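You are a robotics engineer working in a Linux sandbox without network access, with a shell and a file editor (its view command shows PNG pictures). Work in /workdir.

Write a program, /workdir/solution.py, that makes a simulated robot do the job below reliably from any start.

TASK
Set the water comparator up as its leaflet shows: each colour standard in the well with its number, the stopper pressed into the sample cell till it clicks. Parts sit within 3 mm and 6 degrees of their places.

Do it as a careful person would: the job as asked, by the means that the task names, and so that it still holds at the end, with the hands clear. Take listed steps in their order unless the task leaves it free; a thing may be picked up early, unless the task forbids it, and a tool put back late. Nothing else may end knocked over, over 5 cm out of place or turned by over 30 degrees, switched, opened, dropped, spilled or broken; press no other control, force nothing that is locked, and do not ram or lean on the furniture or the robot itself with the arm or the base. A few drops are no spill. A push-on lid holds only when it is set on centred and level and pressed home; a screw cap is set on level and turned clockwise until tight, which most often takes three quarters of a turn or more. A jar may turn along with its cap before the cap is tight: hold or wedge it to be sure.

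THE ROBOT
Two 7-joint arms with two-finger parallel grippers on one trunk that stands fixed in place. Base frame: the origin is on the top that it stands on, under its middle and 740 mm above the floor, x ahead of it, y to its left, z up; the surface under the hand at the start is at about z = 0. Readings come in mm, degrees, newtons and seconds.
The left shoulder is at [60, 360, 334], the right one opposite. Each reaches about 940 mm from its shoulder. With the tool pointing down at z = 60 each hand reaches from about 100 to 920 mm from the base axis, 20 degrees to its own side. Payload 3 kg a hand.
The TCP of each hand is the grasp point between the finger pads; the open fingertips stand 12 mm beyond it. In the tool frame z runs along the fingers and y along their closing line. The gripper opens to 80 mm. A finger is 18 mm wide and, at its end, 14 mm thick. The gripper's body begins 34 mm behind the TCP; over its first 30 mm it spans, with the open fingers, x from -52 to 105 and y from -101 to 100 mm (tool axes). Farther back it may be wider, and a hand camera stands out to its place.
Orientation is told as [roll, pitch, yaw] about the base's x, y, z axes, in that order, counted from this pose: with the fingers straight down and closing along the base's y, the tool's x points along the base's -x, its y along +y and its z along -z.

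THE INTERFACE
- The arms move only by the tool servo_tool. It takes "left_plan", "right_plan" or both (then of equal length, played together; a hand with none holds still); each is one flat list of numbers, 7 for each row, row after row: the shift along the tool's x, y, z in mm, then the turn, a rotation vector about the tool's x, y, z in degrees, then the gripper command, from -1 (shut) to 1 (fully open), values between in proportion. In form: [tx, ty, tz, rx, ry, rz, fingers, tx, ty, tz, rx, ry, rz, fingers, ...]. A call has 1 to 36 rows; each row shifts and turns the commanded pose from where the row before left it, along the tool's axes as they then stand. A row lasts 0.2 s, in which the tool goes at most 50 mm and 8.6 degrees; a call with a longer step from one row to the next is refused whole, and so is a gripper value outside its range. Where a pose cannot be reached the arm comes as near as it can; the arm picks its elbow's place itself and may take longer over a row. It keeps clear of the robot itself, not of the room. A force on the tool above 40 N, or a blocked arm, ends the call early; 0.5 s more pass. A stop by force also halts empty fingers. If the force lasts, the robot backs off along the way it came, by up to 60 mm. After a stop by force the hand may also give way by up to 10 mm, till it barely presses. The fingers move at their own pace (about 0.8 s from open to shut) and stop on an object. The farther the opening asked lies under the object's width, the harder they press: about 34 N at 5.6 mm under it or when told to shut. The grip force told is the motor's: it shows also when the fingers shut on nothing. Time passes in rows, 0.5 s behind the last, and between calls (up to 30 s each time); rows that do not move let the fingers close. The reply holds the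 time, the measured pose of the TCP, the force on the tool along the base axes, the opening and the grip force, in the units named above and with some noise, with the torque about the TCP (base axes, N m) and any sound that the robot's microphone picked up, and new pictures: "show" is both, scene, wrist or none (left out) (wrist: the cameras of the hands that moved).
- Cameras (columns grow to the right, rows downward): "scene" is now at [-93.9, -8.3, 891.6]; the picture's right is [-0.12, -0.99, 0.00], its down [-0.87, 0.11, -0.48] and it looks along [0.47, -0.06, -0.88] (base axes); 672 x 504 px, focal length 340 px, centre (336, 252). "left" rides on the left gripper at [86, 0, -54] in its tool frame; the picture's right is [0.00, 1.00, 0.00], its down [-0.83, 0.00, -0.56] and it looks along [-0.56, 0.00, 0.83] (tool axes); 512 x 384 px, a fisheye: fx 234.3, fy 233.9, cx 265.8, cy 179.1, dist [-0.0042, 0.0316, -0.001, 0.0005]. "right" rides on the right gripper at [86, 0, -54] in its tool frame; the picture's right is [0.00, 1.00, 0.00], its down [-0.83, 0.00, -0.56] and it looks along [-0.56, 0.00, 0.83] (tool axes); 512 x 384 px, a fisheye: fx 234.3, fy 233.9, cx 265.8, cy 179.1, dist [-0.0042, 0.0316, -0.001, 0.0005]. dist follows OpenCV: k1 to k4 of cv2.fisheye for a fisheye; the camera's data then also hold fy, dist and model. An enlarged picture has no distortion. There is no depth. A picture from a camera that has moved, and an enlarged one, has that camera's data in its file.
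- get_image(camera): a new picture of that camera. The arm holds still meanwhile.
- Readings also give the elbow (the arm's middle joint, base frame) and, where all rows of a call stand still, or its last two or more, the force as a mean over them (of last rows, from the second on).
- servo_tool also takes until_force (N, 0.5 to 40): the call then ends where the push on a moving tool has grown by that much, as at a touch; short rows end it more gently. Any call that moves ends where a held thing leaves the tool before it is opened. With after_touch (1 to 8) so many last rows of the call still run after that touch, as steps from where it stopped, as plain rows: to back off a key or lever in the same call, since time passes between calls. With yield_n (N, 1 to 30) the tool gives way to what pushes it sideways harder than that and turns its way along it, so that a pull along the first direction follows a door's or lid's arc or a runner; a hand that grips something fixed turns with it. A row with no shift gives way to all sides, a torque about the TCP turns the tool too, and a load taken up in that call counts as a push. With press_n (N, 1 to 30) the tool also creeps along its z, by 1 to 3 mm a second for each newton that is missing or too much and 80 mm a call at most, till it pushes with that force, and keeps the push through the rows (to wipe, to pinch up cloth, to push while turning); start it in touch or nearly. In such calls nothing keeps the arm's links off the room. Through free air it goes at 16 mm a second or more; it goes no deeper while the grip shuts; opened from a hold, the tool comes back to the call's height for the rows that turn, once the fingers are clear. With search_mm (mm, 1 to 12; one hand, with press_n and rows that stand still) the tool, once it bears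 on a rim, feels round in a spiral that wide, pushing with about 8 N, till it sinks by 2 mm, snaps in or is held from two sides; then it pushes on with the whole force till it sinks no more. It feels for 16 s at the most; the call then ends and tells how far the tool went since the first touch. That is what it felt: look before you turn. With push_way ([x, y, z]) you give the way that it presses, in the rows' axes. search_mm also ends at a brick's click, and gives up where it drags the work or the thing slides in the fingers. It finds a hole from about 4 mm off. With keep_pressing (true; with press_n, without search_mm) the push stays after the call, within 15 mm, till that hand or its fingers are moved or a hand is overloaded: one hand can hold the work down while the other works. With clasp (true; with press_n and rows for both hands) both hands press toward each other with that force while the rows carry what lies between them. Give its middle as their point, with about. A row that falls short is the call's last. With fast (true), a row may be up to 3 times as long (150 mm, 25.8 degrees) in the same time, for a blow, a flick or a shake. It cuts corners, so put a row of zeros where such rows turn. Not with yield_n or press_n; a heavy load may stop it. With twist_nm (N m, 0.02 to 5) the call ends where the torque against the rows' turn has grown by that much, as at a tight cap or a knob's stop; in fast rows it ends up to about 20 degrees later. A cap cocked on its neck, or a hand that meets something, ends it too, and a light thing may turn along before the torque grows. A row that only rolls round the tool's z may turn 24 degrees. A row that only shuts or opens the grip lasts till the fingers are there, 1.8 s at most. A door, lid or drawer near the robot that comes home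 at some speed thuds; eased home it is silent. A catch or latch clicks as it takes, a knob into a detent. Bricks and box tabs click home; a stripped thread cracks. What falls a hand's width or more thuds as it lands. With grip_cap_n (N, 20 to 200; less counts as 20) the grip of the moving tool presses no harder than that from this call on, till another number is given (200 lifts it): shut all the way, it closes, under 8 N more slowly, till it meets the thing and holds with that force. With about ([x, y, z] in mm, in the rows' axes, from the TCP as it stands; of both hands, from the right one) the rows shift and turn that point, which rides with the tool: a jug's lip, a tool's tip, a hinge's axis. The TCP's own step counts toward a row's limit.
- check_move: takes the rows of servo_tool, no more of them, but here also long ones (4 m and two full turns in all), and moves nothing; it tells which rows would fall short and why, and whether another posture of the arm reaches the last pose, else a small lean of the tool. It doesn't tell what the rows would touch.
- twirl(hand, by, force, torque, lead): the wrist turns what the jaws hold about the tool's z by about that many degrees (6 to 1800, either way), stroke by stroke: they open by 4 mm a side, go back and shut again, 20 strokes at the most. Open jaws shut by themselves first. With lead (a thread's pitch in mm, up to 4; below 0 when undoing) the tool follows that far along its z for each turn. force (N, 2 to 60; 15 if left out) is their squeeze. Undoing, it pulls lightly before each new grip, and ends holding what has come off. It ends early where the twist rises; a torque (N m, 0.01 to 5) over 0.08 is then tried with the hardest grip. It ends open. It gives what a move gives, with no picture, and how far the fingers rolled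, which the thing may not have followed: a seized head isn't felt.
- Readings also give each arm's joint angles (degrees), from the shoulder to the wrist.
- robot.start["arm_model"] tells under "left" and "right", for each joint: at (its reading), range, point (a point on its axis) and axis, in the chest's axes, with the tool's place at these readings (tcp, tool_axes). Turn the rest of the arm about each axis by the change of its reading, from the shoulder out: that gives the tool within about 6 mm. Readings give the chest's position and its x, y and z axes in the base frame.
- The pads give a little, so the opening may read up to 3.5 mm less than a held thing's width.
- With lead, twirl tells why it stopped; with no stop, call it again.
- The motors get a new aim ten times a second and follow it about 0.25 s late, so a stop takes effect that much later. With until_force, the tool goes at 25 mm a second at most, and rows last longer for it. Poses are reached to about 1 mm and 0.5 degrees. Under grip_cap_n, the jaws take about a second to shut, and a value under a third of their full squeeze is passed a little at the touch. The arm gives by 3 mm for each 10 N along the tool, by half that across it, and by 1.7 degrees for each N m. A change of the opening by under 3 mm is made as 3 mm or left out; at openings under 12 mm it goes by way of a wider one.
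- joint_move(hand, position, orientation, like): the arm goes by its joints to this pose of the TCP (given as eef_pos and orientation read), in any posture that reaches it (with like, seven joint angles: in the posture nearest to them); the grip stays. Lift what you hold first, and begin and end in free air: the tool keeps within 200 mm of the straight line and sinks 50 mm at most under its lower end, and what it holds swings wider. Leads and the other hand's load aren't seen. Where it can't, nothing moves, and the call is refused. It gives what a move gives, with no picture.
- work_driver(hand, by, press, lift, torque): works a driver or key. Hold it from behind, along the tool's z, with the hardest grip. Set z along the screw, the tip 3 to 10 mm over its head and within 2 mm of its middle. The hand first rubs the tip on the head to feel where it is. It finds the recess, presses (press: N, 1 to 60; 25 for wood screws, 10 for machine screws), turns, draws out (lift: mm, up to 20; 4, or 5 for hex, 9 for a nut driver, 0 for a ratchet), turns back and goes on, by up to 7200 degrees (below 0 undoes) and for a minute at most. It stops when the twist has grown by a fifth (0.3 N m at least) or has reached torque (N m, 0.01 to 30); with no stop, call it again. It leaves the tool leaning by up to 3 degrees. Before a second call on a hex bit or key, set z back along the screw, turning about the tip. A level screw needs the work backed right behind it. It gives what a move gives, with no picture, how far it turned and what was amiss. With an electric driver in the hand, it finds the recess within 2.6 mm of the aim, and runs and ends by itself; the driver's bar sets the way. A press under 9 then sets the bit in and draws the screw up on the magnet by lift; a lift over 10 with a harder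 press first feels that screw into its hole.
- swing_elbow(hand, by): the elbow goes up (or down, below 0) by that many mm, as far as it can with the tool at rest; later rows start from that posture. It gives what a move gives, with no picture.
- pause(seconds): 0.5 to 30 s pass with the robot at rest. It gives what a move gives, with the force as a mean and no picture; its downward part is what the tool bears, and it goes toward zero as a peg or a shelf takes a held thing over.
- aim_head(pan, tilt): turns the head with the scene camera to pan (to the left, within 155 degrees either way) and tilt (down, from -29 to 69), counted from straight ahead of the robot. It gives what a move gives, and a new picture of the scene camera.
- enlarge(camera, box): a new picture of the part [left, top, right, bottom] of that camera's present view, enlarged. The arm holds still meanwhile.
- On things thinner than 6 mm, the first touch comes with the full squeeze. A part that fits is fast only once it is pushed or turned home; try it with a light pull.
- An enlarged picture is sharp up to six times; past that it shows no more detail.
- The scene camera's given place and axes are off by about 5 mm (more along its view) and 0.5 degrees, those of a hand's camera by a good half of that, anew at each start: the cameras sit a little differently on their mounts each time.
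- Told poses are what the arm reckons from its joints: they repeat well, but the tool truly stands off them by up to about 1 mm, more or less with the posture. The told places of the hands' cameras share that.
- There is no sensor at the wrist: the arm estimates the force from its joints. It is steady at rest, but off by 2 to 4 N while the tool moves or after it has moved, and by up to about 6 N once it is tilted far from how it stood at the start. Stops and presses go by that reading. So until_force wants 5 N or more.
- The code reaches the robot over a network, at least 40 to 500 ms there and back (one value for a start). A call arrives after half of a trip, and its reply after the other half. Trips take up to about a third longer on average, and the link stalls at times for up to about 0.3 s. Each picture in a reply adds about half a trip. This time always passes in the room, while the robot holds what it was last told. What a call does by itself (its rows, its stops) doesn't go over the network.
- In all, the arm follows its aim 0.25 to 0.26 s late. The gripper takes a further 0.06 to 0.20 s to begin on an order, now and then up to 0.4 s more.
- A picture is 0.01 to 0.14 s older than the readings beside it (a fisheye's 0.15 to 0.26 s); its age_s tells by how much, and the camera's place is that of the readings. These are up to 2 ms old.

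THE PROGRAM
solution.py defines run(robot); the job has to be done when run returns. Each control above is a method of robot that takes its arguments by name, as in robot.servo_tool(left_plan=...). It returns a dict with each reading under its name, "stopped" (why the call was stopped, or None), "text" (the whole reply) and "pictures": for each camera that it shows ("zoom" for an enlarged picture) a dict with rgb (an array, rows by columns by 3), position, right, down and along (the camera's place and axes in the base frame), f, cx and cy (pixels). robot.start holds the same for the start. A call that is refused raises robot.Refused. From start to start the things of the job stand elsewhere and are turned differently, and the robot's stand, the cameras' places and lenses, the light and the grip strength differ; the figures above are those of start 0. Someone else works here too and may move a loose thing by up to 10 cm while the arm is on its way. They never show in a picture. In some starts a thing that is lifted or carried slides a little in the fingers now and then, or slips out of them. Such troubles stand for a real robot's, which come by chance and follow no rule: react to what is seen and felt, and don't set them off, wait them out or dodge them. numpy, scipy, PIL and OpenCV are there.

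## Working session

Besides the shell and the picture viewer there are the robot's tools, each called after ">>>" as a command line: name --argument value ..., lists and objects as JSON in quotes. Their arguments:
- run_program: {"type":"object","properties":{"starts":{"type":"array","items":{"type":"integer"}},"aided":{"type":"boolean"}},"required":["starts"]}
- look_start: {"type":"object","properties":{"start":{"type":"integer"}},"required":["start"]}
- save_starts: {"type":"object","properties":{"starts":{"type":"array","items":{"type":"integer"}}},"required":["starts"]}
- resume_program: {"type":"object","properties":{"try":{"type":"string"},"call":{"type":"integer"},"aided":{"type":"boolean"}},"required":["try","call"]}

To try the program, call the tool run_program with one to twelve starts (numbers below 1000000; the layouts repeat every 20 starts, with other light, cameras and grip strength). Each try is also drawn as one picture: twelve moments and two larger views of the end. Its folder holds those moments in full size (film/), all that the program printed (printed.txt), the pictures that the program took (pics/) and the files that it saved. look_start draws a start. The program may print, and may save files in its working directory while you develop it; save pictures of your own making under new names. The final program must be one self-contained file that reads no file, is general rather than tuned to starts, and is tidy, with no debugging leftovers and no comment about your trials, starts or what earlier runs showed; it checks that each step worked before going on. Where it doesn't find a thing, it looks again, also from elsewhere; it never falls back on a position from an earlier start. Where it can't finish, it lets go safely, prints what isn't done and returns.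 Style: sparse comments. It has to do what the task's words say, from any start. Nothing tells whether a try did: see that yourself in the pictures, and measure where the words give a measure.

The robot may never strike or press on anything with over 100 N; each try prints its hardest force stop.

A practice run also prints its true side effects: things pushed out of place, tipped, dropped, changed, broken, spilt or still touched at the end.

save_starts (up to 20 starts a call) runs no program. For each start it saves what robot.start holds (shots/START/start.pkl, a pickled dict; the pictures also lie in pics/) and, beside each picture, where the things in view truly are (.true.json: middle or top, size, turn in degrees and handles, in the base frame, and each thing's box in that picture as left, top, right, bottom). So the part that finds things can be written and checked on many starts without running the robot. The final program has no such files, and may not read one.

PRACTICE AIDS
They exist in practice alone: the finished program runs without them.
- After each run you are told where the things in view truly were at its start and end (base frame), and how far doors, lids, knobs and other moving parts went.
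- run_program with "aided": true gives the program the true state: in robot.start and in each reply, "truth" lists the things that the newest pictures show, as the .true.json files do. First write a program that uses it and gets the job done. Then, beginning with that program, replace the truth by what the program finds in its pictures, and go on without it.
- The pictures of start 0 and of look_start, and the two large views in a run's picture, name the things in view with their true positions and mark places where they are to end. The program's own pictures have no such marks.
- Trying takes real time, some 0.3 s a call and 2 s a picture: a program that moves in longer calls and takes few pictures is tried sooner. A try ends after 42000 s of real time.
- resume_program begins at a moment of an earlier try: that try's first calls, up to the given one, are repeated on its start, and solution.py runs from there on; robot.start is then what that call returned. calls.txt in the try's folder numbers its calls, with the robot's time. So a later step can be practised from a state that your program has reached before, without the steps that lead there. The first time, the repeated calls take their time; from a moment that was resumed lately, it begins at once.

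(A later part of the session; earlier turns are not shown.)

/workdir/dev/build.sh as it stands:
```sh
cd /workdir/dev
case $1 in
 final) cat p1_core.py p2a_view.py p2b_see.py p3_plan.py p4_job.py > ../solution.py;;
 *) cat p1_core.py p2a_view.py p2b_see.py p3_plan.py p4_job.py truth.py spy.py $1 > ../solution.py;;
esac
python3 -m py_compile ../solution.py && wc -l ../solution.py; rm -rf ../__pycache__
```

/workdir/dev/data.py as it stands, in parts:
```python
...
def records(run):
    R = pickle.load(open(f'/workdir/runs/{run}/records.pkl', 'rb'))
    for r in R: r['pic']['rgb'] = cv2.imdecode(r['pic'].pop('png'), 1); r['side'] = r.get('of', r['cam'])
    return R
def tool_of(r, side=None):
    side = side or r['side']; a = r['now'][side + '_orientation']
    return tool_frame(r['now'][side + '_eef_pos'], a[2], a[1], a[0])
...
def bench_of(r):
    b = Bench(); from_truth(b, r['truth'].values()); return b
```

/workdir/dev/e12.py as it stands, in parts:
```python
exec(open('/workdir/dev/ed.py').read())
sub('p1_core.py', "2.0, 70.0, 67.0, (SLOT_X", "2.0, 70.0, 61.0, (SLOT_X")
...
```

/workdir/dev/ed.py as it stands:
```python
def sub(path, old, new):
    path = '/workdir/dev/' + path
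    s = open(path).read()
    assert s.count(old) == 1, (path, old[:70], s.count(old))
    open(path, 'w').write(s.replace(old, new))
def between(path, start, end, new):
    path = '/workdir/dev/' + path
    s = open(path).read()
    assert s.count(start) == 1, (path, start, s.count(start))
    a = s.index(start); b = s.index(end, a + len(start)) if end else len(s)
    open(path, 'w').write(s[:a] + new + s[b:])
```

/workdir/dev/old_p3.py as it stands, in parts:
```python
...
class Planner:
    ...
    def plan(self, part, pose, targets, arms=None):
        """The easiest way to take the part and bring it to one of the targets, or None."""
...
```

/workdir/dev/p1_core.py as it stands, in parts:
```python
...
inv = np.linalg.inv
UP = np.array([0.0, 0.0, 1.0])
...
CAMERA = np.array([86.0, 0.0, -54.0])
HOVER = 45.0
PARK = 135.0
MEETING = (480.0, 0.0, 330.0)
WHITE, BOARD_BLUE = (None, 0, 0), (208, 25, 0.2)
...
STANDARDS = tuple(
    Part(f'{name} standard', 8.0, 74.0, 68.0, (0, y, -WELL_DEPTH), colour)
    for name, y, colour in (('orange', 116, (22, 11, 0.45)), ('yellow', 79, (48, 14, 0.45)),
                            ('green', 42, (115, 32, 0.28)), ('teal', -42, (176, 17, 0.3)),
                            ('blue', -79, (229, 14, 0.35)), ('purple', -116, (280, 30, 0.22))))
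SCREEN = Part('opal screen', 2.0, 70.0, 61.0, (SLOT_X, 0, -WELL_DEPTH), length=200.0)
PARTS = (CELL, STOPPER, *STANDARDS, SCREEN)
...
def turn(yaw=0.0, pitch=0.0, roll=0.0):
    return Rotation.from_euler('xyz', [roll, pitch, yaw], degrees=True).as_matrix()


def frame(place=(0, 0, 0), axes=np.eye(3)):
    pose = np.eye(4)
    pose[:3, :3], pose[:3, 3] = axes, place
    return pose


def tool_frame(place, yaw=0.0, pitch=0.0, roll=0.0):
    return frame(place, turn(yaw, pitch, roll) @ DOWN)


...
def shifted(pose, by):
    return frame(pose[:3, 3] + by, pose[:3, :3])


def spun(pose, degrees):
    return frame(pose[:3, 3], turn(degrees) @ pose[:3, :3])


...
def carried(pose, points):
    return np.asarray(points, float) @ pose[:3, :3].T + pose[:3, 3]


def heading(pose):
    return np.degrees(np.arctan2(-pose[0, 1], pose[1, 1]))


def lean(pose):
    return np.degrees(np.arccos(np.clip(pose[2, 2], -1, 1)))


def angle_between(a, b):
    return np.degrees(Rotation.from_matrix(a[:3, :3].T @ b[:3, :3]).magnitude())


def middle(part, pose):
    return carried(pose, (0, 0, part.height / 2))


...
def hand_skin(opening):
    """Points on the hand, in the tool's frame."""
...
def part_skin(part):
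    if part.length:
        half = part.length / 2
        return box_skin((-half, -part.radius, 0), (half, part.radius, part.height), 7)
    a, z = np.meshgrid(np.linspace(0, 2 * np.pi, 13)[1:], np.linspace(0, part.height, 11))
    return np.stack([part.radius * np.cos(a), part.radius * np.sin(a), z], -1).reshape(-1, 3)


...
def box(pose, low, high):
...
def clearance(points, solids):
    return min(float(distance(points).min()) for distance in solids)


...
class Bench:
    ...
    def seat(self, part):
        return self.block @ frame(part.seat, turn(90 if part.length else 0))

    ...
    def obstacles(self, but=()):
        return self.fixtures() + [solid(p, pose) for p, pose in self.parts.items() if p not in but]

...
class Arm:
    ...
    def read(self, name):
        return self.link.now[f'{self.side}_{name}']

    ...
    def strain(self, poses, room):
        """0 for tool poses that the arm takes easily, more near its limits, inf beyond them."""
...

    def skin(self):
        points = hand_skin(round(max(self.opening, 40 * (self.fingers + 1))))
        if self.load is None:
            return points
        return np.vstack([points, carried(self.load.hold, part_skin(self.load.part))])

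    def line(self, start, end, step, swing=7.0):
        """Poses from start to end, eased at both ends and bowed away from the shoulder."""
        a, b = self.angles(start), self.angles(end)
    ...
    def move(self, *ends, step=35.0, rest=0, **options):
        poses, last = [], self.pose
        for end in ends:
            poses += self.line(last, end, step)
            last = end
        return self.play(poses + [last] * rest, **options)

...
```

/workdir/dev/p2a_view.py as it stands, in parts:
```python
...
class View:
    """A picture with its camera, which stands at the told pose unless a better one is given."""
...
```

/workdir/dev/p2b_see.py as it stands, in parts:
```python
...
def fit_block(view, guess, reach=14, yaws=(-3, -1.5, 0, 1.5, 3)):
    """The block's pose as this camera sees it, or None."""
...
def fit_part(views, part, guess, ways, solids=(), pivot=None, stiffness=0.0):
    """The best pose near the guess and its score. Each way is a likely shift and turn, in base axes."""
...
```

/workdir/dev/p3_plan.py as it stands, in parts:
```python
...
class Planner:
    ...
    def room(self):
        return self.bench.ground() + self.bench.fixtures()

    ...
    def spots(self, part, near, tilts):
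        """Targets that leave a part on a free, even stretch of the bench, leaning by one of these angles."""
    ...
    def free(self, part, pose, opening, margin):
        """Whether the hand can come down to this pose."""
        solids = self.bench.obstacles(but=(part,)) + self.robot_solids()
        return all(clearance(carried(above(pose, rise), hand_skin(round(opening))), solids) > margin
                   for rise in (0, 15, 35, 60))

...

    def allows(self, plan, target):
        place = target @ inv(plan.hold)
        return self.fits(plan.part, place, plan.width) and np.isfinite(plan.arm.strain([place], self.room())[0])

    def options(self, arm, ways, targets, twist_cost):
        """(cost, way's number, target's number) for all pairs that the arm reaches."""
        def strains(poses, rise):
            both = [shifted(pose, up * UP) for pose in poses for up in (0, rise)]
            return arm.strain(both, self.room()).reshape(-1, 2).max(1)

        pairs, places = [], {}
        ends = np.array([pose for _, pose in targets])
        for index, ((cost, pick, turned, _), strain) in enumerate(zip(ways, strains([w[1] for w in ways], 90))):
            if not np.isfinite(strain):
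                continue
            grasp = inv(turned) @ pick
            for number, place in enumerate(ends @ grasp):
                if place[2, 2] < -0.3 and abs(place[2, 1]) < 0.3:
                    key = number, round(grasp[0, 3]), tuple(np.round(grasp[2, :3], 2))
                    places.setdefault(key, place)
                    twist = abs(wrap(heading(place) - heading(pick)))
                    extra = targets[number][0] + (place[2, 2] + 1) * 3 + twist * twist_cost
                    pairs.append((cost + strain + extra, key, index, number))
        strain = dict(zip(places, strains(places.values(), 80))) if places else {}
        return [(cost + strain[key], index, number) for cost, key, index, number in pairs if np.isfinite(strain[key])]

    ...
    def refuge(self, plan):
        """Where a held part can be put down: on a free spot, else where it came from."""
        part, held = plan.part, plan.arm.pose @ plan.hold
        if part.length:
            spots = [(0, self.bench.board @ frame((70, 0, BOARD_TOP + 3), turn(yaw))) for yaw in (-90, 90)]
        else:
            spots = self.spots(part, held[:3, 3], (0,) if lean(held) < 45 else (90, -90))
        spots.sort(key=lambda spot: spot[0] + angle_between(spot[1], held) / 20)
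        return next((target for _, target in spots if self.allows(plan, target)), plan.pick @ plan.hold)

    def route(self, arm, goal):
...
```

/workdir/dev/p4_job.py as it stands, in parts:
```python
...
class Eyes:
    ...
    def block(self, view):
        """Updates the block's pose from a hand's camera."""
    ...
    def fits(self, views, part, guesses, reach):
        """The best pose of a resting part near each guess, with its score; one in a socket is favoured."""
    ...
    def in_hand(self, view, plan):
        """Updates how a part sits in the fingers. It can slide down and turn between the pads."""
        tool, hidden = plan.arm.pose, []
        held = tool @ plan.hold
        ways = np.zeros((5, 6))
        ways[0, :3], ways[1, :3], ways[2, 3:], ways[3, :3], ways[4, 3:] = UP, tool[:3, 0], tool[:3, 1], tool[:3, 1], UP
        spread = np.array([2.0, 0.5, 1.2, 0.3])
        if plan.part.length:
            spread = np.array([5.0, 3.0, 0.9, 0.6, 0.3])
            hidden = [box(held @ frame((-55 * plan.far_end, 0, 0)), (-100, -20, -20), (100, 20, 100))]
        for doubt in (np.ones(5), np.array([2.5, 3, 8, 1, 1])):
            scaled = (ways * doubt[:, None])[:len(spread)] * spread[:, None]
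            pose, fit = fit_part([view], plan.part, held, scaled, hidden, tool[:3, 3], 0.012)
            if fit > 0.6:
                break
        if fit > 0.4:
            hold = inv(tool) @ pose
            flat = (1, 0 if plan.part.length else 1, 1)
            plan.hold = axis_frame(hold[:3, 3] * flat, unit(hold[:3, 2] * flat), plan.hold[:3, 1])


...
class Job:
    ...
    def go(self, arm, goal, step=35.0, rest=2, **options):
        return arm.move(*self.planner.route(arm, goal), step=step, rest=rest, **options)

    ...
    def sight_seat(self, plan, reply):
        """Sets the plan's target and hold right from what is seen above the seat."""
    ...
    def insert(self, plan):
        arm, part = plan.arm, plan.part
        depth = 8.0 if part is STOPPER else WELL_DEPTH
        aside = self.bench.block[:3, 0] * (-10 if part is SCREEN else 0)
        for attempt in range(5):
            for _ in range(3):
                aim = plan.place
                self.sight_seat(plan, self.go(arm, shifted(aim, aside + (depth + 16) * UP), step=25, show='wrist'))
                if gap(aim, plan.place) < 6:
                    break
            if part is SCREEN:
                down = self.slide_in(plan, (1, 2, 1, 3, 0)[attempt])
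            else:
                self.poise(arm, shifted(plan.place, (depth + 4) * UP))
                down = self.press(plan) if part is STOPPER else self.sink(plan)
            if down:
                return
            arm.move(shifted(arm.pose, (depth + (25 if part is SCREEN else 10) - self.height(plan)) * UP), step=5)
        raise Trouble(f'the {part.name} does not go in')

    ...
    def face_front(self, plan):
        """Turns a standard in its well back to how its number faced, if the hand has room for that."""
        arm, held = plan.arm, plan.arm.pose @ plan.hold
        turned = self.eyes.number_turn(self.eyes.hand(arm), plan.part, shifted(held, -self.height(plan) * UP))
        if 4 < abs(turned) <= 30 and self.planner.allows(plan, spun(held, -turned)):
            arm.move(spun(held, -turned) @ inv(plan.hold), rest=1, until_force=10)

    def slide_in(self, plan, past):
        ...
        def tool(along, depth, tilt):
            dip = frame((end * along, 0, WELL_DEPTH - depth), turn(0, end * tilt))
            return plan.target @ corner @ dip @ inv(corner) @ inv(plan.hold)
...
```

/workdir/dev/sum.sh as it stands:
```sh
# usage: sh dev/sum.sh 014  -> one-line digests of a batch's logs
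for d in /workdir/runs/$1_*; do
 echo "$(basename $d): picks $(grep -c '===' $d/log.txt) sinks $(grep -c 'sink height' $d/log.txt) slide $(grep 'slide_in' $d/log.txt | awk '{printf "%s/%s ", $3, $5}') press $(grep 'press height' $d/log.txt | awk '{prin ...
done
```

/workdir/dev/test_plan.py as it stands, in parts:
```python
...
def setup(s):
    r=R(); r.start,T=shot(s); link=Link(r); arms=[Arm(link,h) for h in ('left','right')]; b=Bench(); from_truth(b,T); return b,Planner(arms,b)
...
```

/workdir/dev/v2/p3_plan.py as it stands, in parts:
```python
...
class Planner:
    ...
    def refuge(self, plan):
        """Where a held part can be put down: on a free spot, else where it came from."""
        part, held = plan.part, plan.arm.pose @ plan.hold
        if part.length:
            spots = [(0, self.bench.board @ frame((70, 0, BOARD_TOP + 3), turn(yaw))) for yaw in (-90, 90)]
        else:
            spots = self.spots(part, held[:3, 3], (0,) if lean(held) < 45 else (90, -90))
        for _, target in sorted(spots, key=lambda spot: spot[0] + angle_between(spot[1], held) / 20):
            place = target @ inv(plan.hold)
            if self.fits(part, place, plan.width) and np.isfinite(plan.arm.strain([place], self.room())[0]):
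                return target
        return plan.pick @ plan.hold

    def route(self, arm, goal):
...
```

View /workdir/pics/a.png

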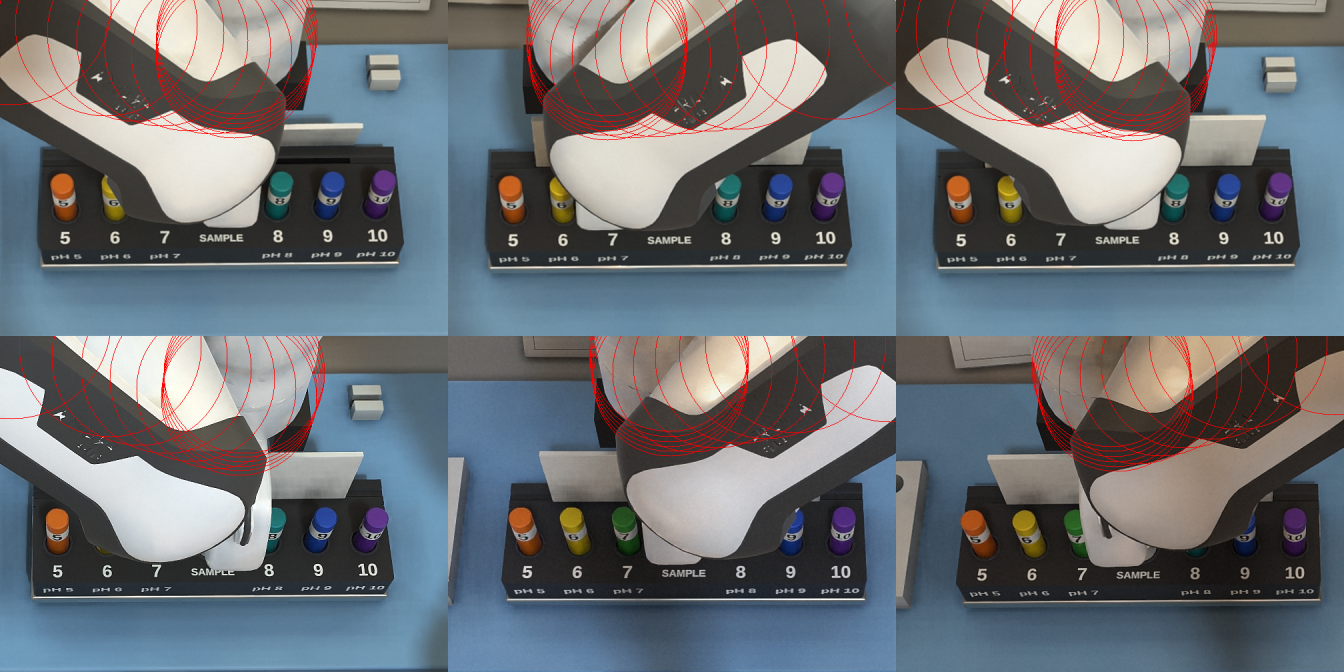

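```bash
cd /workdir; cat > dev/t49.py <<'E'
exec(open('/workdir/dev/data.py').read())
def trial(view, tool, hold, far, P, rel):
    held = tool @ hold
    ways = np.zeros((5, 6))
    ways[0, :3], ways[1, :3], ways[2, 3:], ways[3, :3], ways[4, 3:] = UP, tool[:3, 0], tool[:3, 1], tool[:3, 1], UP
    at=carried(inv(held),tool[:3,3])[0] if rel else 0
    hidden = [box(held @ frame((at-105 * far, 0, 0)), (-150, -20, -20), (150, 20, 100))]
    out=[]
    for doubt in ((1,)*5,(2.5,3,8,1,1),(1,3,8,1,1)):
        scaled = (ways * np.array(doubt)[:, None]) * np.array([5,3,.9,.6,.3])[:, None]
        pose, fit = fit_part([view], SCREEN, held, scaled, hidden, tool[:3, 3], 0.012)
        out.append(f'{fit:.2f} {(middle(SCREEN,pose)-middle(SCREEN,P)).round()} {angle_between(pose,P):.0f}')
    return ' | '.join(out)
for run,i in (('024_start24',51),('024_start24',73),('024_start24',76),('024_start24',92),('023_start25',46),('023_start25',49),('023_start25',52),('023_start25',55),('020_start109',None),('020_start113',None)):
    R=records(run)
    if i is None: i=max(k for k,r in enumerate(R) if r['cam']=='zoom' and R[k-2]['cam'] in('left','right') and R[k-2]['now'][R[k-2]['cam']+'_grip_width']<5)
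    r=R[i]; s=R[i-2]['cam']; T=tool_of(r,s); b=bench_of(r); P=b.parts[SCREEN]
    if P[2,2]<0: P=P@frame((0,0,70),turn(0,0,180))
    v=View(r['pic']); hb=fit_block(v,b.block,110,range(-30,31,3)); v.pose=b.block@inv(hb)@v.pose
    along=carried(inv(P),T[:3,3])[0]; along=25*round(along/25)
    Q=frame(T[:3,3],turn(heading(P)))@frame((-along,0,-(61 if run[:3]=='024' else 67)))
    far=np.sign(Q[1,0])*(-1 if s=='left' else 1)
    print(run,i,'far end',100-far*along,'start err',(middle(SCREEN,Q)-middle(SCREEN,P)).round(),'lean',round(lean(P)))
    for rel in (0,1): print('    ',trial(v,T,inv(T)@Q,far,P,rel))
E
python3 dev/t49.py
```

```text
024_start24 51 far end 100.0 start err [-10.   2.  14.] lean 19
     0.35 [-10.   2.  15.] 19 | 0.37 [-10.   3.  16.] 19 | 0.37 [-10.   3.  16.] 19
     0.35 [-10.   2.  15.] 19 | 0.37 [-10.   3.  16.] 19 | 0.37 [-10.   3.  16.] 19
024_start24 73 far end 50.0 start err [-0. -1. -1.] lean 0
     0.51 [-0.  1.  1.] 0 | 0.53 [ -1. -12. -16.] 9 | 0.49 [-0.  1.  1.] 0
     0.14 [-0.  0. -0.] 0 | 0.14 [-1.  0. -1.] 0 | 0.14 [-1.  0. -0.] 0
024_start24 76 far end 50.0 start err [-1. -5.  7.] lean 10
     0.36 [-1.  4. 13.] 10 | 0.57 [-1.  1. -1.] 14 | 0.57 [-1.  1. -1.] 14
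     -0.05 [-1.  3. 10.] 10 | 0.03 [-1.  3.  5.] 11 | 0.03 [-1.  3.  5.] 11
024_start24 92 far end 100.0 start err [ 0.  1. -1.] lean 0
     0.96 [ 0.  0. -1.] 0 | 0.96 [ 0.  0. -1.] 0 | 0.96 [ 0.  0. -1.] 0
     0.96 [ 0.  0. -1.] 0 | 0.96 [ 0.  0. -1.] 0 | 0.96 [ 0.  0. -1.] 0
023_start25 46 far end 100.0 start err [-1.  0. 12.] lean 0
     0.85 [-1. -1.  3.] 1 | 0.90 [-1. -0.  0.] 0 | 0.85 [-1. -1.  2.] 0
     0.85 [-1. -1.  3.] 1 | 0.90 [-1. -0.  0.] 0 | 0.85 [-1. -1.  2.] 0
023_start25 49 far end 100.0 start err [-4.  5. 11.] lean 10
     0.32 [-5.  3.  6.] 10 | 0.55 [-5.  1. 19.] 15 | 0.52 [-4.  1. 18.] 15
     0.32 [-5.  3.  6.] 10 | 0.55 [-5.  1. 19.] 15 | 0.52 [-4.  1. 18.] 15
023_start25 52 far end 100.0 start err [-2. -3. 11.] lean 3
     0.82 [-2. -1.  8.] 3 | 0.76 [-2. -1.  4.] 3 | 0.84 [-2. -1.  7.] 3
     0.82 [-2. -1.  8.] 3 | 0.76 [-2. -1.  4.] 3 | 0.84 [-2. -1.  7.] 3
023_start25 55 far end 100.0 start err [-0. -3. 11.] lean 3
     0.81 [-1. -1.  3.] 3 | 0.94 [-0. -0.  1.] 4 | 0.90 [-1. -0.  1.] 4
     0.81 [-1. -1.  3.] 3 | 0.94 [-0. -0.  1.] 4 | 0.90 [-1. -0.  1.] 4
020_start109 61 far end 125.0 start err [-0. -0.  0.] lean 1
     1.01 [-0. -1.  1.] 1 | 1.01 [-0. -1.  2.] 1 | 1.01 [-0. -1.  1.] 1
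     1.30 [-0. -1.  1.] 1 | 1.30 [-0. -1.  1.] 1 | 1.30 [-0. -1.  1.] 1
020_start113 100 far end 125.0 start err [0. 0. 0.] lean 0
     1.00 [ 0. -1.  1.] 0 | 1.00 [ 0. -1.  0.] 1 | 1.00 [ 0. -1.  0.] 1
     1.32 [ 0. -1.  0.] 0 | 1.32 [ 0. -1.  0.] 0 | 1.32 [ 0. -1.  0.] 0
```

```bash
cd /workdir; cat > dev/e13.py <<'E'
exec(open('/workdir/dev/ed.py').read())
sub('p1_core.py', '''    def skin(self):
        points = hand_skin(round(max(self.opening, 40 * (self.fingers + 1))))
        if self.load is None:
            return points
        return np.vstack([points, carried(self.load.hold, part_skin(self.load.part))])
''', '''    def skin(self):
        """Points on the hand and on its load, which may slide down in the fingers."""
        points = hand_skin(round(max(self.opening, 40 * (self.fingers + 1))))
        if self.load is None:
            return points
        load = carried(self.load.hold, part_skin(self.load.part))
        return np.vstack([points, load, load + (0, 0, SLIDE)])
''')
sub('p1_core.py', "HOVER = 45.0\n", "HOVER = 45.0\nSLIDE = 15.0\n")
sub('p4_job.py', "aside + (depth + 16) * UP)", "aside + (depth + SLIDE + 8) * UP)")
sub('p4_job.py', '''                self.sight_seat(plan, self.go(arm, shifted(aim, aside + (depth + SLIDE + 8) * UP), step=25, show='wrist'))
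''', '''                over = shifted(aim, aside + (depth + SLIDE + 8) * UP)
                self.sight_seat(plan, self.go(arm, over, step=25, show='wrist'))
''')
sub('p4_job.py', '''        spread = np.array([2.0, 0.5, 1.2, 0.3])
''', '''        spread, enough = np.array([2.0, 0.5, 1.2, 0.3]), 0.4
''')
sub('p4_job.py', '''            spread = np.array([5.0, 3.0, 0.9, 0.6, 0.3])
            hidden = [box(held @ frame((-55 * plan.far_end, 0, 0)), (-100, -20, -20), (100, 20, 100))]
''', '''            spread, enough = np.array([5.0, 3.0, 0.9, 0.6, 0.3]), 0.6
            under_arm = inv(plan.hold)[0, 3] - 105 * plan.far_end
            hidden = [box(held @ frame((under_arm, 0, 0)), (-150, -20, -20), (150, 20, 100))]
''')
sub('p4_job.py', '''        if fit > 0.4:
            hold = inv(tool) @ pose''', '''        if fit > enough:
            hold = inv(tool) @ pose''')
sub('p4_job.py', '''        if 4 < abs(turned) <= 30 and self.planner.allows(plan, spun(held, -turned)):
            arm.move(spun(held, -turned) @ inv(plan.hold), rest=1, until_force=10)
''', '''        goal = spun(held, -turned) @ inv(plan.hold)
        if 4 < abs(turned) <= 30 and self.planner.free(plan.part, goal, plan.width + 4, 0):
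            arm.move(goal, rest=1, until_force=10)
''')
between('p3_plan.py', '    def allows(self', '    def options(self', '')
sub('p3_plan.py', '''        spots.sort(key=lambda spot: spot[0] + angle_between(spot[1], held) / 20)
        return next((target for _, target in spots if self.allows(plan, target)), plan.pick @ plan.hold)
''', '''        for _, target in sorted(spots, key=lambda spot: spot[0] + angle_between(spot[1], held) / 20):
            place = target @ inv(plan.hold)
            if self.fits(part, place, plan.width) and np.isfinite(plan.arm.strain([place], self.room())[0]):
                return target
        return plan.pick @ plan.hold
''')
E
python3 dev/e13.py; sh dev/build.sh final; python3 dev/lint.py | cut -c1-100; awk 'length>120{print FILENAME": "FNR": "length}' dev/p*.py; sh dev/build.sh
cat > dev/t50.py <<'E'
__name__='x'
exec(open('/workdir/dev/test_plan.py').read())
b,P=setup(0)
for part in PARTS[:-1]: b.parts[part]=b.seat(part)
for part in STANDARDS[1:5]:
  for pitch in (0,12,25):
    top=carried(b.seat(part),(0,0,68))
    print(part.name,pitch,[round(clearance(carried(tool_frame(top,yaw,pitch),hand_skin(23)),b.obstacles(but=(part,))),1) for yaw in (0,10,20,30,45,60)],all(P.free(part,tool_frame(top,yaw,pitch),20,0) for yaw in (10,20,30)))
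E
python3 dev/t50.py
```

```text
1796 ../solution.py
unused globals []
['# ---------------------------------------------------------------- geometry', '# -----------------
1888 ../solution.py
yellow standard 0 [2.8, 2.6, 1.6, 2.7, 8.2, 14.1] True
yellow standard 12 [2.6, 1.3, 0.4, 0.4, 6.7, 12.5] True
yellow standard 25 [2.6, 0.7, -1.3, -1.0, 4.0, 10.3] False
green standard 0 [2.8, 2.6, 1.6, 2.7, 8.1, 14.1] True
green standard 12 [2.6, 1.3, 0.4, 0.4, 6.7, 12.5] True
green standard 25 [2.6, 0.7, -1.3, -1.0, 4.0, 10.3] False
teal standard 0 [2.8, 2.6, 1.6, 2.7, 8.1, 14.1] True
teal standard 12 [2.6, 2.4, 1.4, 1.5, 6.3, 12.7] True
teal standard 25 [2.6, 1.4, -0.5, -0.3, 4.0, 10.4] True
blue standard 0 [2.8, 2.6, 1.6, 2.7, 8.2, 14.1] True
blue standard 12 [2.6, 1.3, 0.4, 0.4, 6.7, 12.5] True
blue standard 25 [2.6, 0.7, -1.3, -1.0, 4.0, 10.3] False
```

```bash
cd /workdir; sed -i 's/goal, plan.width + 4, 0)/goal, plan.width + 6, 0)/' dev/p4_job.py; sh dev/build.sh
```

```text
1888 ../solution.py
```

>>> run_program --starts '[24,25,209,213,210,57,9,43]' --aided true

```text
start 24: the program ran to its end; ended at 486 s after 194 calls; force stops 0; side effects: none; picture: runs/025_start24/film.png
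truly, at the start (base frame, mm): orange colour standard middle [367.0, 197.0, 49.0], turned -90.0 degrees; yellow colour standard middle [292.0, 245.0, 49.0], turned -90.0 degrees; green colour standard middle [367.0, 149.0, 49.0], turned -90.0 degrees; teal colour standard middle [292.0, 149.0, 49.0], turned -90.0 degrees; blue colour standard middle [367.0, 245.0, 49.0], turned -90.0 degrees; purple colour standard middle [292.0, 197.0, 49.0], turned -90.0 degrees; sample cell middle [285.0, -274.0, 43.0], turned 89.0 degrees; opal screen middle [442.0, -250.0, 47.0], turned -90.0 degrees; cell stopper middle [397.0, -353.0, 22.0], turned 46.0 degrees; comparator leaflet middle [619.0, -32.0, 133.0], turned -92.0 degrees; comparator block middle [314.0, -50.0, 32.0], turned -90.0 degrees; blue parts board middle [347.0, -50.0, 18.0], turned -90.0 degrees; blue work t-shirt middle [355.0, 517.0, 44.0], its own corners (two of the hem, then the upper outer ends) [[450.0, 527.0, 5.0], [345.0, 498.0, 2.0], [435.0, 647.0, 12.0], [425.0, 458.0, 1.0]], the middle of its top edge [244.0, 550.0, 5.0], 12% lying open
truly, at the end (base frame, mm): orange colour standard middle [304.0, 66.0, 61.0], turned -89.0 degrees; yellow colour standard middle [304.0, 29.0, 61.0], turned -90.0 degrees; green colour standard middle [304.0, -8.0, 61.0], turned -90.0 degrees; teal colour standard middle [304.0, -92.0, 61.0], turned -91.0 degrees; blue colour standard middle [304.0, -129.0, 61.0], turned -90.0 degrees; purple colour standard middle [304.0, -166.0, 61.0], turned -90.0 degrees; sample cell middle [304.0, -50.0, 55.0], turned 89.0 degrees; opal screen middle [345.0, -50.0, 59.0], turned -90.0 degrees; cell stopper middle [304.0, -50.0, 88.0], turned -149.0 degrees
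the comparator is set up

start 25: the program ran to its end; ended at 407 s after 181 calls; force stops 0; side effects: none; picture: runs/025_start25/film.png
truly, at the start (base frame, mm): orange colour standard middle [367.0, 297.0, 49.0], turned -90.0 degrees; yellow colour standard middle [292.0, 345.0, 49.0], turned -90.0 degrees; green colour standard middle [367.0, 249.0, 49.0], turned -90.0 degrees; teal colour standard middle [292.0, 249.0, 49.0], turned -90.0 degrees; blue colour standard middle [367.0, 345.0, 49.0], turned -90.0 degrees; purple colour standard middle [292.0, 297.0, 49.0], turned -90.0 degrees; sample cell middle [270.0, -145.0, 43.0], turned -80.0 degrees; opal screen middle [442.0, -150.0, 47.0], turned -90.0 degrees; cell stopper middle [345.0, -214.0, 22.0], turned -172.0 degrees; comparator leaflet middle [600.0, -16.0, 133.0], turned -90.0 degrees; blue work t-shirt middle [355.0, 617.0, 44.0], its own corners (two of the hem, then the upper outer ends) [[450.0, 627.0, 5.0], [345.0, 598.0, 2.0], [435.0, 747.0, 12.0], [425.0, 558.0, 1.0]], the middle of its top edge [244.0, 650.0, 5.0], 12% lying open; comparator block middle [314.0, 50.0, 32.0], turned -90.0 degrees
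truly, at the end (base frame, mm): orange colour standard middle [304.0, 166.0, 61.0], turned -90.0 degrees; yellow colour standard middle [304.0, 129.0, 61.0], turned -92.0 degrees; green colour standard middle [304.0, 92.0, 61.0], turned -89.0 degrees; teal colour standard middle [304.0, 8.0, 61.0], turned -90.0 degrees; blue colour standard middle [304.0, -29.0, 61.0], turned -89.0 degrees; purple colour standard middle [304.0, -66.0, 61.0], turned -90.0 degrees; sample cell middle [304.0, 50.0, 55.0], turned -80.0 degrees; opal screen middle [345.0, 51.0, 59.0], turned -90.0 degrees; cell stopper middle [304.0, 50.0, 88.0], turned -170.0 degrees
the comparator is set up

start 209: the program ran to its end; ended at 390 s after 176 calls; force stops 0; side effects: none; picture: runs/025_start209/film.png
truly, at the start (base frame, mm): orange colour standard middle [367.0, 247.0, 49.0], turned -90.0 degrees; yellow colour standard middle [292.0, 295.0, 49.0], turned -90.0 degrees; green colour standard middle [367.0, 199.0, 49.0], turned -90.0 degrees; teal colour standard middle [292.0, 199.0, 49.0], turned -90.0 degrees; blue colour standard middle [367.0, 295.0, 49.0], turned -90.0 degrees; purple colour standard middle [292.0, 247.0, 49.0], turned -90.0 degrees; sample cell middle [282.0, -349.0, 43.0], turned -40.0 degrees; opal screen middle [442.0, -200.0, 47.0], turned -90.0 degrees; cell stopper middle [373.0, -325.0, 22.0], turned 137.0 degrees; comparator leaflet middle [598.0, -69.0, 133.0], turned -92.0 degrees; comparator block middle [314.0, 0.0, 32.0], turned -90.0 degrees; blue parts board middle [347.0, 0.0, 18.0], turned -90.0 degrees
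truly, at the end (base frame, mm): orange colour standard middle [304.0, 116.0, 61.0], turned -89.0 degrees; yellow colour standard middle [304.0, 79.0, 61.0], turned -90.0 degrees; green colour standard middle [304.0, 42.0, 61.0], turned -90.0 degrees; teal colour standard middle [304.0, -42.0, 61.0], turned -90.0 degrees; blue colour standard middle [304.0, -79.0, 61.0], turned -90.0 degrees; purple colour standard middle [304.0, -116.0, 61.0], turned -90.0 degrees; sample cell middle [304.0, 1.0, 55.0], turned -41.0 degrees; opal screen middle [345.0, -1.0, 59.0], turned -90.0 degrees; cell stopper middle [304.0, 1.0, 88.0], turned 137.0 degrees
the comparator is set up

start 213: the program ran to its end; ended at 669 s after 276 calls; force stops 0; side effects: none; picture: runs/025_start213/film.png
truly, at the start (base frame, mm): orange colour standard middle [367.0, 247.0, 49.0], turned -90.0 degrees; yellow colour standard middle [292.0, 295.0, 49.0], turned -90.0 degrees; green colour standard middle [367.0, 199.0, 49.0], turned -90.0 degrees; teal colour standard middle [292.0, 199.0, 49.0], turned -90.0 degrees; blue colour standard middle [367.0, 295.0, 49.0], turned -90.0 degrees; purple colour standard middle [292.0, 247.0, 49.0], turned -90.0 degrees; sample cell middle [173.0, -112.0, 12.0], turned 95.0 degrees; opal screen middle [442.0, -200.0, 47.0], turned -90.0 degrees; cell stopper middle [358.0, -326.0, 22.0], turned 91.0 degrees; comparator leaflet middle [622.0, 85.0, 133.0], turned -93.0 degrees; comparator block middle [314.0, 0.0, 32.0], turned -90.0 degrees; blue parts board middle [347.0, 0.0, 18.0], turned -90.0 degrees; blue work t-shirt middle [355.0, 568.0, 44.0], its own corners (two of the hem, then the upper outer ends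) [[449.0, 577.0, 5.0], [344.0, 548.0, 2.0], [435.0, 697.0, 12.0], [424.0, 508.0, 1.0]], the middle of its top edge [244.0, 600.0, 5.0], 12% lying open
truly, at the end (base frame, mm): orange colour standard middle [304.0, 117.0, 61.0], turned -90.0 degrees; yellow colour standard middle [304.0, 79.0, 61.0], turned -92.0 degrees; green colour standard middle [304.0, 42.0, 61.0], turned -90.0 degrees; teal colour standard middle [304.0, -42.0, 61.0], turned -90.0 degrees; blue colour standard middle [304.0, -79.0, 61.0], turned -90.0 degrees; purple colour standard middle [304.0, -116.0, 61.0], turned -90.0 degrees; sample cell middle [304.0, 0.0, 55.0], turned -21.0 degrees; opal screen middle [345.0, 0.0, 59.0], turned -90.0 degrees; cell stopper middle [304.0, 0.0, 88.0], turned 91.0 degrees
the sample cell slipped out of the fingers; looking again
the sample cell slipped out of the fingers; looking again
the comparator is set up

start 210: the program ran to its end; ended at 389 s after 180 calls; force stops 0; side effects: none; picture: runs/025_start210/film.png
truly, at the start (base frame, mm): orange colour standard middle [367.0, 347.0, 49.0], turned -90.0 degrees; yellow colour standard middle [292.0, 395.0, 49.0], turned -90.0 degrees; green colour standard middle [367.0, 299.0, 49.0], turned -90.0 degrees; teal colour standard middle [292.0, 299.0, 49.0], turned -90.0 degrees; blue colour standard middle [367.0, 395.0, 49.0], turned -90.0 degrees; purple colour standard middle [292.0, 347.0, 49.0], turned -90.0 degrees; sample cell middle [236.0, -130.0, 43.0], turned 103.0 degrees; opal screen middle [442.0, -100.0, 47.0], turned -90.0 degrees; cell stopper middle [393.0, -209.0, 22.0], turned -7.0 degrees; comparator leaflet middle [612.0, 71.0,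 133.0], turned -85.0 degrees; blue work t-shirt middle [355.0, 667.0, 44.0], its own corners (two of the hem, then the upper outer ends) [[450.0, 677.0, 5.0], [345.0, 648.0, 2.0], [435.0, 797.0, 12.0], [425.0, 608.0, 1.0]], the middle of its top edge [244.0, 700.0, 5.0], 12% lying open; comparator block middle [314.0, 100.0, 32.0], turned -90.0 degrees; blue parts board middle [347.0, 100.0, 18.0], turned -90.0 degrees
truly, at the end (base frame, mm): orange colour standard middle [304.0, 216.0, 61.0], turned -91.0 degrees; yellow colour standard middle [304.0, 179.0, 61.0], turned -91.0 degrees; green colour standard middle [304.0, 142.0, 61.0], turned -89.0 degrees; teal colour standard middle [304.0, 58.0, 61.0], turned -90.0 degrees; blue colour standard middle [304.0, 21.0, 61.0], turned -87.0 degrees; purple colour standard middle [304.0, -16.0, 61.0], turned -90.0 degrees; sample cell middle [304.0, 100.0, 55.0], turned 102.0 degrees; opal screen middle [345.0, 101.0, 59.0], turned -90.0 degrees; cell stopper middle [304.0, 100.0, 88.0], turned 84.0 degrees
the comparator is set up

start 57: the program ran to its end; ended at 439 s after 176 calls; force stops 0; side effects: none; picture: runs/025_start57/film.png
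truly, at the start (base frame, mm): orange colour standard middle [367.0, 197.0, 49.0], turned -90.0 degrees; yellow colour standard middle [292.0, 245.0, 49.0], turned -90.0 degrees; green colour standard middle [367.0, 149.0, 49.0], turned -90.0 degrees; teal colour standard middle [292.0, 149.0, 49.0], turned -90.0 degrees; blue colour standard middle [367.0, 245.0, 49.0], turned -90.0 degrees; purple colour standard middle [292.0, 197.0, 49.0], turned -90.0 degrees; sample cell middle [296.0, -393.0, 43.0], turned 147.0 degrees; opal screen middle [442.0, -250.0, 47.0], turned -90.0 degrees; cell stopper middle [407.0, -292.0, 22.0], turned -172.0 degrees; comparator leaflet middle [606.0, 4.0, 133.0], turned -94.0 degrees; comparator block middle [314.0, -50.0, 32.0], turned -90.0 degrees
truly, at the end (base frame, mm): orange colour standard middle [304.0, 66.0, 61.0], turned -90.0 degrees; yellow colour standard middle [304.0, 29.0, 61.0], turned -89.0 degrees; green colour standard middle [304.0, -8.0, 61.0], turned -89.0 degrees; teal colour standard middle [304.0, -92.0, 61.0], turned -91.0 degrees; blue colour standard middle [304.0, -129.0, 61.0], turned -90.0 degrees; purple colour standard middle [304.0, -166.0, 61.0], turned -91.0 degrees; sample cell middle [304.0, -50.0, 55.0], turned 133.0 degrees; opal screen middle [345.0, -51.0, 59.0], turned -90.0 degrees; cell stopper middle [304.0, -50.0, 88.0], turned 23.0 degrees
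the comparator is set up

start 9: the program ran to its end; ended at 407 s after 184 calls; force stops 0; side effects: none; picture: runs/025_start9/film.png
truly, at the start (base frame, mm): orange colour standard middle [367.0, 247.0, 49.0], turned -90.0 degrees; yellow colour standard middle [292.0, 295.0, 49.0], turned -90.0 degrees; green colour standard middle [367.0, 199.0, 49.0], turned -90.0 degrees; teal colour standard middle [292.0, 199.0, 49.0], turned -90.0 degrees; blue colour standard middle [367.0, 295.0, 49.0], turned -90.0 degrees; purple colour standard middle [292.0, 247.0, 49.0], turned -90.0 degrees; sample cell middle [282.0, -349.0, 43.0], turned -40.0 degrees; opal screen middle [442.0, -200.0, 47.0], turned -90.0 degrees; cell stopper middle [373.0, -325.0, 22.0], turned 137.0 degrees; comparator leaflet middle [598.0, -70.0, 133.0], turned -92.0 degrees; blue parts board middle [347.0, 0.0, 18.0], turned -90.0 degrees; comparator block middle [314.0, 0.0, 32.0], turned -90.0 degrees; blue work t-shirt middle [355.0, 567.0, 44.0], its own corners (two of the hem, then the upper outer ends) [[450.0, 577.0, 5.0], [345.0, 548.0, 2.0], [435.0, 697.0, 12.0], [425.0, 508.0, 1.0]], the middle of its top edge [244.0, 600.0, 5.0], 12% lying open
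truly, at the end (base frame, mm): orange colour standard middle [304.0, 116.0, 61.0], turned -87.0 degrees; yellow colour standard middle [304.0, 79.0, 61.0], turned -91.0 degrees; green colour standard middle [304.0, 42.0, 61.0], turned -90.0 degrees; teal colour standard middle [304.0, -42.0, 61.0], turned -90.0 degrees; blue colour standard middle [304.0, -79.0, 61.0], turned -90.0 degrees; purple colour standard middle [304.0, -116.0, 61.0], turned -91.0 degrees; sample cell middle [304.0, 0.0, 55.0], turned -40.0 degrees; opal screen middle [345.0, -1.0, 59.0], turned -90.0 degrees; cell stopper middle [304.0, 0.0, 88.0], turned 136.0 degrees
the comparator is set up

start 43: the program ran to its end; ended at 396 s after 179 calls; force stops 0; side effects: none; picture: runs/025_start43/film.png
truly, at the start (base frame, mm): orange colour standard middle [367.0, 197.0, 49.0], turned -90.0 degrees; yellow colour standard middle [292.0, 245.0, 49.0], turned -90.0 degrees; green colour standard middle [367.0, 149.0, 49.0], turned -90.0 degrees; teal colour standard middle [292.0, 149.0, 49.0], turned -90.0 degrees; blue colour standard middle [367.0, 245.0, 49.0], turned -90.0 degrees; purple colour standard middle [292.0, 197.0, 49.0], turned -90.0 degrees; sample cell middle [226.0, -281.0, 43.0], turned -61.0 degrees; opal screen middle [442.0, -250.0, 47.0], turned -90.0 degrees; cell stopper middle [409.0, -286.0, 22.0], turned -134.0 degrees; comparator leaflet middle [607.0, -106.0, 133.0], turned -92.0 degrees; comparator block middle [314.0, -50.0, 32.0], turned -90.0 degrees; blue parts board middle [347.0, -50.0, 18.0], turned -90.0 degrees; blue work t-shirt middle [355.0, 517.0, 44.0], its own corners (two of the hem, then the upper outer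 ends) [[450.0, 527.0, 5.0], [345.0, 498.0, 2.0], [435.0, 647.0, 12.0], [425.0, 458.0, 1.0]], the middle of its top edge [244.0, 550.0, 5.0], 12% lying open
truly, at the end (base frame, mm): orange colour standard middle [304.0, 66.0, 61.0], turned -92.0 degrees; yellow colour standard middle [304.0, 29.0, 61.0], turned -90.0 degrees; green colour standard middle [304.0, -8.0, 61.0], turned -90.0 degrees; teal colour standard middle [304.0, -92.0, 61.0], turned -91.0 degrees; blue colour standard middle [304.0, -129.0, 61.0], turned -92.0 degrees; purple colour standard middle [304.0, -166.0, 61.0], turned -90.0 degrees; sample cell middle [304.0, -50.0, 55.0], turned -60.0 degrees; opal screen middle [345.0, -51.0, 59.0], turned -90.0 degrees; cell stopper middle [304.0, -50.0, 88.0], turned 62.0 degrees
the comparator is set up
```

```bash
cd /workdir; sh dev/sum.sh 025; for d in runs/025_*; do echo $d $(grep number_turn $d/log.txt | awk '{printf "%s(%s) ", $3, $6}'); grep -A70 '=== opal' $d/log.txt | grep in_hand; done
```

```text
025_start209: picks 9 sinks 7 slide True/0.7  press 0.7  short 0 search 0 limit 0 push 0 j3 0 |  1 the comparator is set up;
025_start210: picks 9 sinks 7 slide True/1.4  press -0.6  short 0 search 0 limit 0 push 0 j3 3 |  1 the comparator is set up;
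025_start213: picks 12 sinks 7 slide True/0.6  press -0.1  short 0 search 0 limit 0 push 0 j3 6 |  1 the comparator is set up; 2 the sample cell slipped out of the fingers; looking again;
025_start24: picks 9 sinks 7 slide True/-0.7  press 1.0  short 0 search 0 limit 0 push 0 j3 0 |  1 the comparator is set up;
025_start25: picks 9 sinks 7 slide True/2.3  press -1.4  short 0 search 1 limit 0 push 0 j3 0 |  1 the comparator is set up;
025_start43: picks 9 sinks 7 slide True/-0.4  press -3.3  short 0 search 0 limit 0 push 0 j3 1 |  1 the comparator is set up;
025_start57: picks 9 sinks 7 slide True/2.9  press 1.2  short 0 search 0 limit 0 push 0 j3 0 |  1 the comparator is set up;
025_start9: picks 9 sinks 7 slide True/2.4  press -1.0  short 0 search 0 limit 0 push 0 j3 0 |  1 the comparator is set up;
runs/025_start209 0(-90.0) 0(-90.0) -2(-90.0) 0(-90.0) 0(-90.0) 2(-90.0)
  [51] in_hand moved [-0.5  0.   0.2] 0.4deg err [ 0.   0.3 -0.2] ax 0
runs/025_start210 -4(-91.0) 0(-91.0) -20(-109.0) 0(-90.0) 2(-87.0) 0(-90.0)
  [51] in_hand moved [ 1.7 -0.  -1. ] 0.0deg err [ 0.6 -0.9  1.3] ax 0
runs/025_start213 0(-90.0) -2(-92.0) 0(-90.0) 2(-90.0) 2(-90.0) 0(-90.0)
  [78] in_hand moved [-0.   0.  -0.6] 0.1deg err [-0.1  0.7  0.2] ax 0
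runs/025_start24 -12(-101.0) -4(-90.0) 0(-90.0) 2(-90.0) 0(-90.0) 0(-90.0)
  [51] in_hand moved [0.7 0.  1.7] 0.2deg err [-0.1 -0.9 -2.2] ax 0
runs/025_start25 0(-90.0) 10(-81.0) 2(-89.0) 0(-90.0) 2(-89.0) 2(-90.0)
  [51] in_hand moved [ 1.  -0.  -1.3] 0.2deg err [-0.2 -0.9  1.6] ax 0
runs/025_start43 -4(-92.0) 0(-90.0) 0(-90.0) 0(-91.0) 0(-90.0) 2(-90.0)
  [52] in_hand moved [-0.3  0.   0.8] 0.0deg err [-0.5  0.6 -0.9] ax 0
runs/025_start57 -2(-90.0) 2(-89.0) 2(-89.0) 0(-90.0) 0(-90.0) -2(-91.0)
  [51] in_hand moved [-1.8 -0.  -2.9] 0.1deg err [0.1 0.2 3.2] ax 0
runs/025_start9 -18(-105.0) -2(-90.0) 2(-90.0) 4(-89.0) -2(-90.0) 2(-91.0)
  [51] in_hand moved [ 0.2  0.  -0.9] 0.3deg err [-0.3 -0.3  1.1] ax 1
```

```bash
cd /workdir; sed -n '1,/=== stopper/p' runs/025_start213/log.txt | cut -c1-200
```

```text
  [7] overview board [359.2  -1.4] block [311.4  -3.1  60.1] 0.31 
  [8] block [304.    0.5  51. ] 0.05 
  [8] search sample cell [ 172.6 -111.7   12. ] lean 90 fit 0.65 err [-0.4  0.3  0. ] ax 180 (7s)
  [8] take_stock missing [] done 0 (10s)
  [9] clear_for j [57.1, 9.2, 23.8, 141.8, -7.3, 30.0, 87.3] 
  [10] clear_for j [43.6, 4.2, 30.9, 148.7, -5.5, 27.7, -10.7] 
  [11] circle [ 172.6 -111.7   12. ] 3 views 
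  [11] study 3 views sample cell [ 172.1 -112.3   12. ] lean 90 fit 0.63 err [-0.9 -0.3  0. ] ax 179 (12s)
  [11] clear_for j [36.9, 19.7, 39.8, 131.1, -21.8, 35.5, -177.3] 
  [11] choose === sample cell w24 left [-174.    0.    0.] > [-240.    0.] slack 18.0 to [ 247.3 -210.6   27. ] lean 90 #30 
      #33 servo_tool 85.6 left [154.2, -113.0, 13.8] F [-0.3, -0.3, -0.9] w 42.0 
      #35 servo_tool 88.3 left [152.2, -114.6, 13.1] F [0.7, -0.9, 0.2] w 22.4 
      #38 servo_tool 98.0 left [238.4, -193.6, 25.2] F [0.8, 0.8, -0.8] w 22.4 ['stopped in row 18 (left hand): the force on the tool changed by as much as was asked; the commanded pose now l']
      #39 servo_tool 99.0 left [238.4, -193.5, 25.1] F [0.9, 0.6, -1.6] w 31.6 
  [14] clear_for j [51.1, 31.8, 20.3, 119.4, -19.7, 31.9, -154.7] 
  [15] clear_for j [94.1, 24.5, -23.2, 115.4, 13.3, 43.1, 62.8] 
  [17] circle [ 248.4 -211.    23.9] 3 views 
  [17] study 3 views sample cell [ 248.3 -210.7   24. ] lean 90 fit 0.68 err [-0.7  0.3  0. ] ax 180 (13s)
  [17] choose === sample cell w24 left [-61. -20.  -0.] > [60. 70.] slack 12.0 to [ 257.6 -320.5   46. ] lean 0 #49 
      #52 servo_tool 148.8 left [238.8, -193.8, 28.3] F [1.4, 0.2, -0.8] w 36.2 
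      #54 servo_tool 150.9 left [238.7, -193.9, 27.9] F [2.3, 0.4, -0.2] w 22.6 
      #56 servo_tool 155.5 left [246.9, -244.4, 86.0] F [-0.2, -0.3, -1.1] w 0.0 ['stopped in row 11 (left hand): the held thing left the tool; the commanded pose is now the measured one']
the sample cell slipped out of the fingers; looking again
  [23] overview board [346.7  -0.2] block [303.8   0.5  51.3] 0.04 
  [23] search sample cell [ 325.9 -257.3   24. ] lean 90 fit 0.76 err [0.9 0.7 0. ] ax 0 (6s)
  [23] take_stock missing [] done 0 (8s)
  [25] clear_for j [42.3, 31.2, 24.2, 108.8, -17.8, 43.5, -13.5] 
  [26] circle [ 325.9 -257.3   24. ] 3 views 
  [26] study 3 views sample cell [ 324.8 -257.5   24. ] lean 90 fit 0.74 err [-0.2  0.5  0. ] ax 1 (11s)
  [26] choose === sample cell w24 left [-13.  37.   0.] > [-120.  -53.] slack 7.0 to [446.5  80.   46. ] lean 0 #78 
      #82 servo_tool 235.4 left [343.1, -261.4, 28.9] F [-1.1, -0.8, -1.5] w 31.2 
      #84 servo_tool 237.6 left [343.9, -261.6, 28.4] F [-2.5, -0.8, -2.4] w 23.2 
      #86 servo_tool 246.7 left [449.9, 83.7, 88.7] F [-0.9, 1.1, -0.7] w 0.0 ['stopped in row 33 (left hand): the held thing left the tool; the commanded pose is now the measured one']
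the sample cell slipped out of the fingers; looking again
  [32] overview board [346.7  -0.3] block [303.8   0.5  51.3] 0.04 
  [32] take_stock missing [] done 0 (9s)
  [35] circle [436.9  61.9  43. ] 3 views 
  [35] study 3 views sample cell [435.8  61.7  43. ] lean 0 fit 0.86 err [-1.2 -0.3  0. ] ax 0 (12s)
  [35] choose === sample cell w24 left [0. 0. 0.] > [0. 0.] slack 18.0 to [303.8   0.5  54.3] lean 0 #122 
      #125 servo_tool 351.5 left [436.1, 61.8, 63.7] F [1.2, -0.1, 0.0] w 41.6 
      #127 servo_tool 353.9 left [436.1, 61.4, 64.8] F [0.8, -0.3, 0.3] w 23.6 
  [38] block [304.    0.4  51.1] 0.13 
  [38] in_hand moved [-0.8  0.1  1.1] 0.7deg err [-0.6 -0.3 -1. ] ax 1
      #133 servo_tool 368.1 left [303.4, 0.1, 77.1] F [0.5, 0.1, -0.5] w 23.6 ['stopped in row 19 (left hand): the force on the tool changed by as much as was asked; the commanded pose now l']
  [38] sink height 0.1 
      #134 servo_tool 369.2 left [303.4, 0.0, 76.8] F [0.6, -0.2, -0.4] w 30.8 
  [39] check sample cell [ 0.  -0.2 -0.2] done True 
  [39] choose === stopper w24 left [0. 0. 0.] > [0. 0.] slack 18.0 to [304.    0.4  86.6] lean 0 #136 
```

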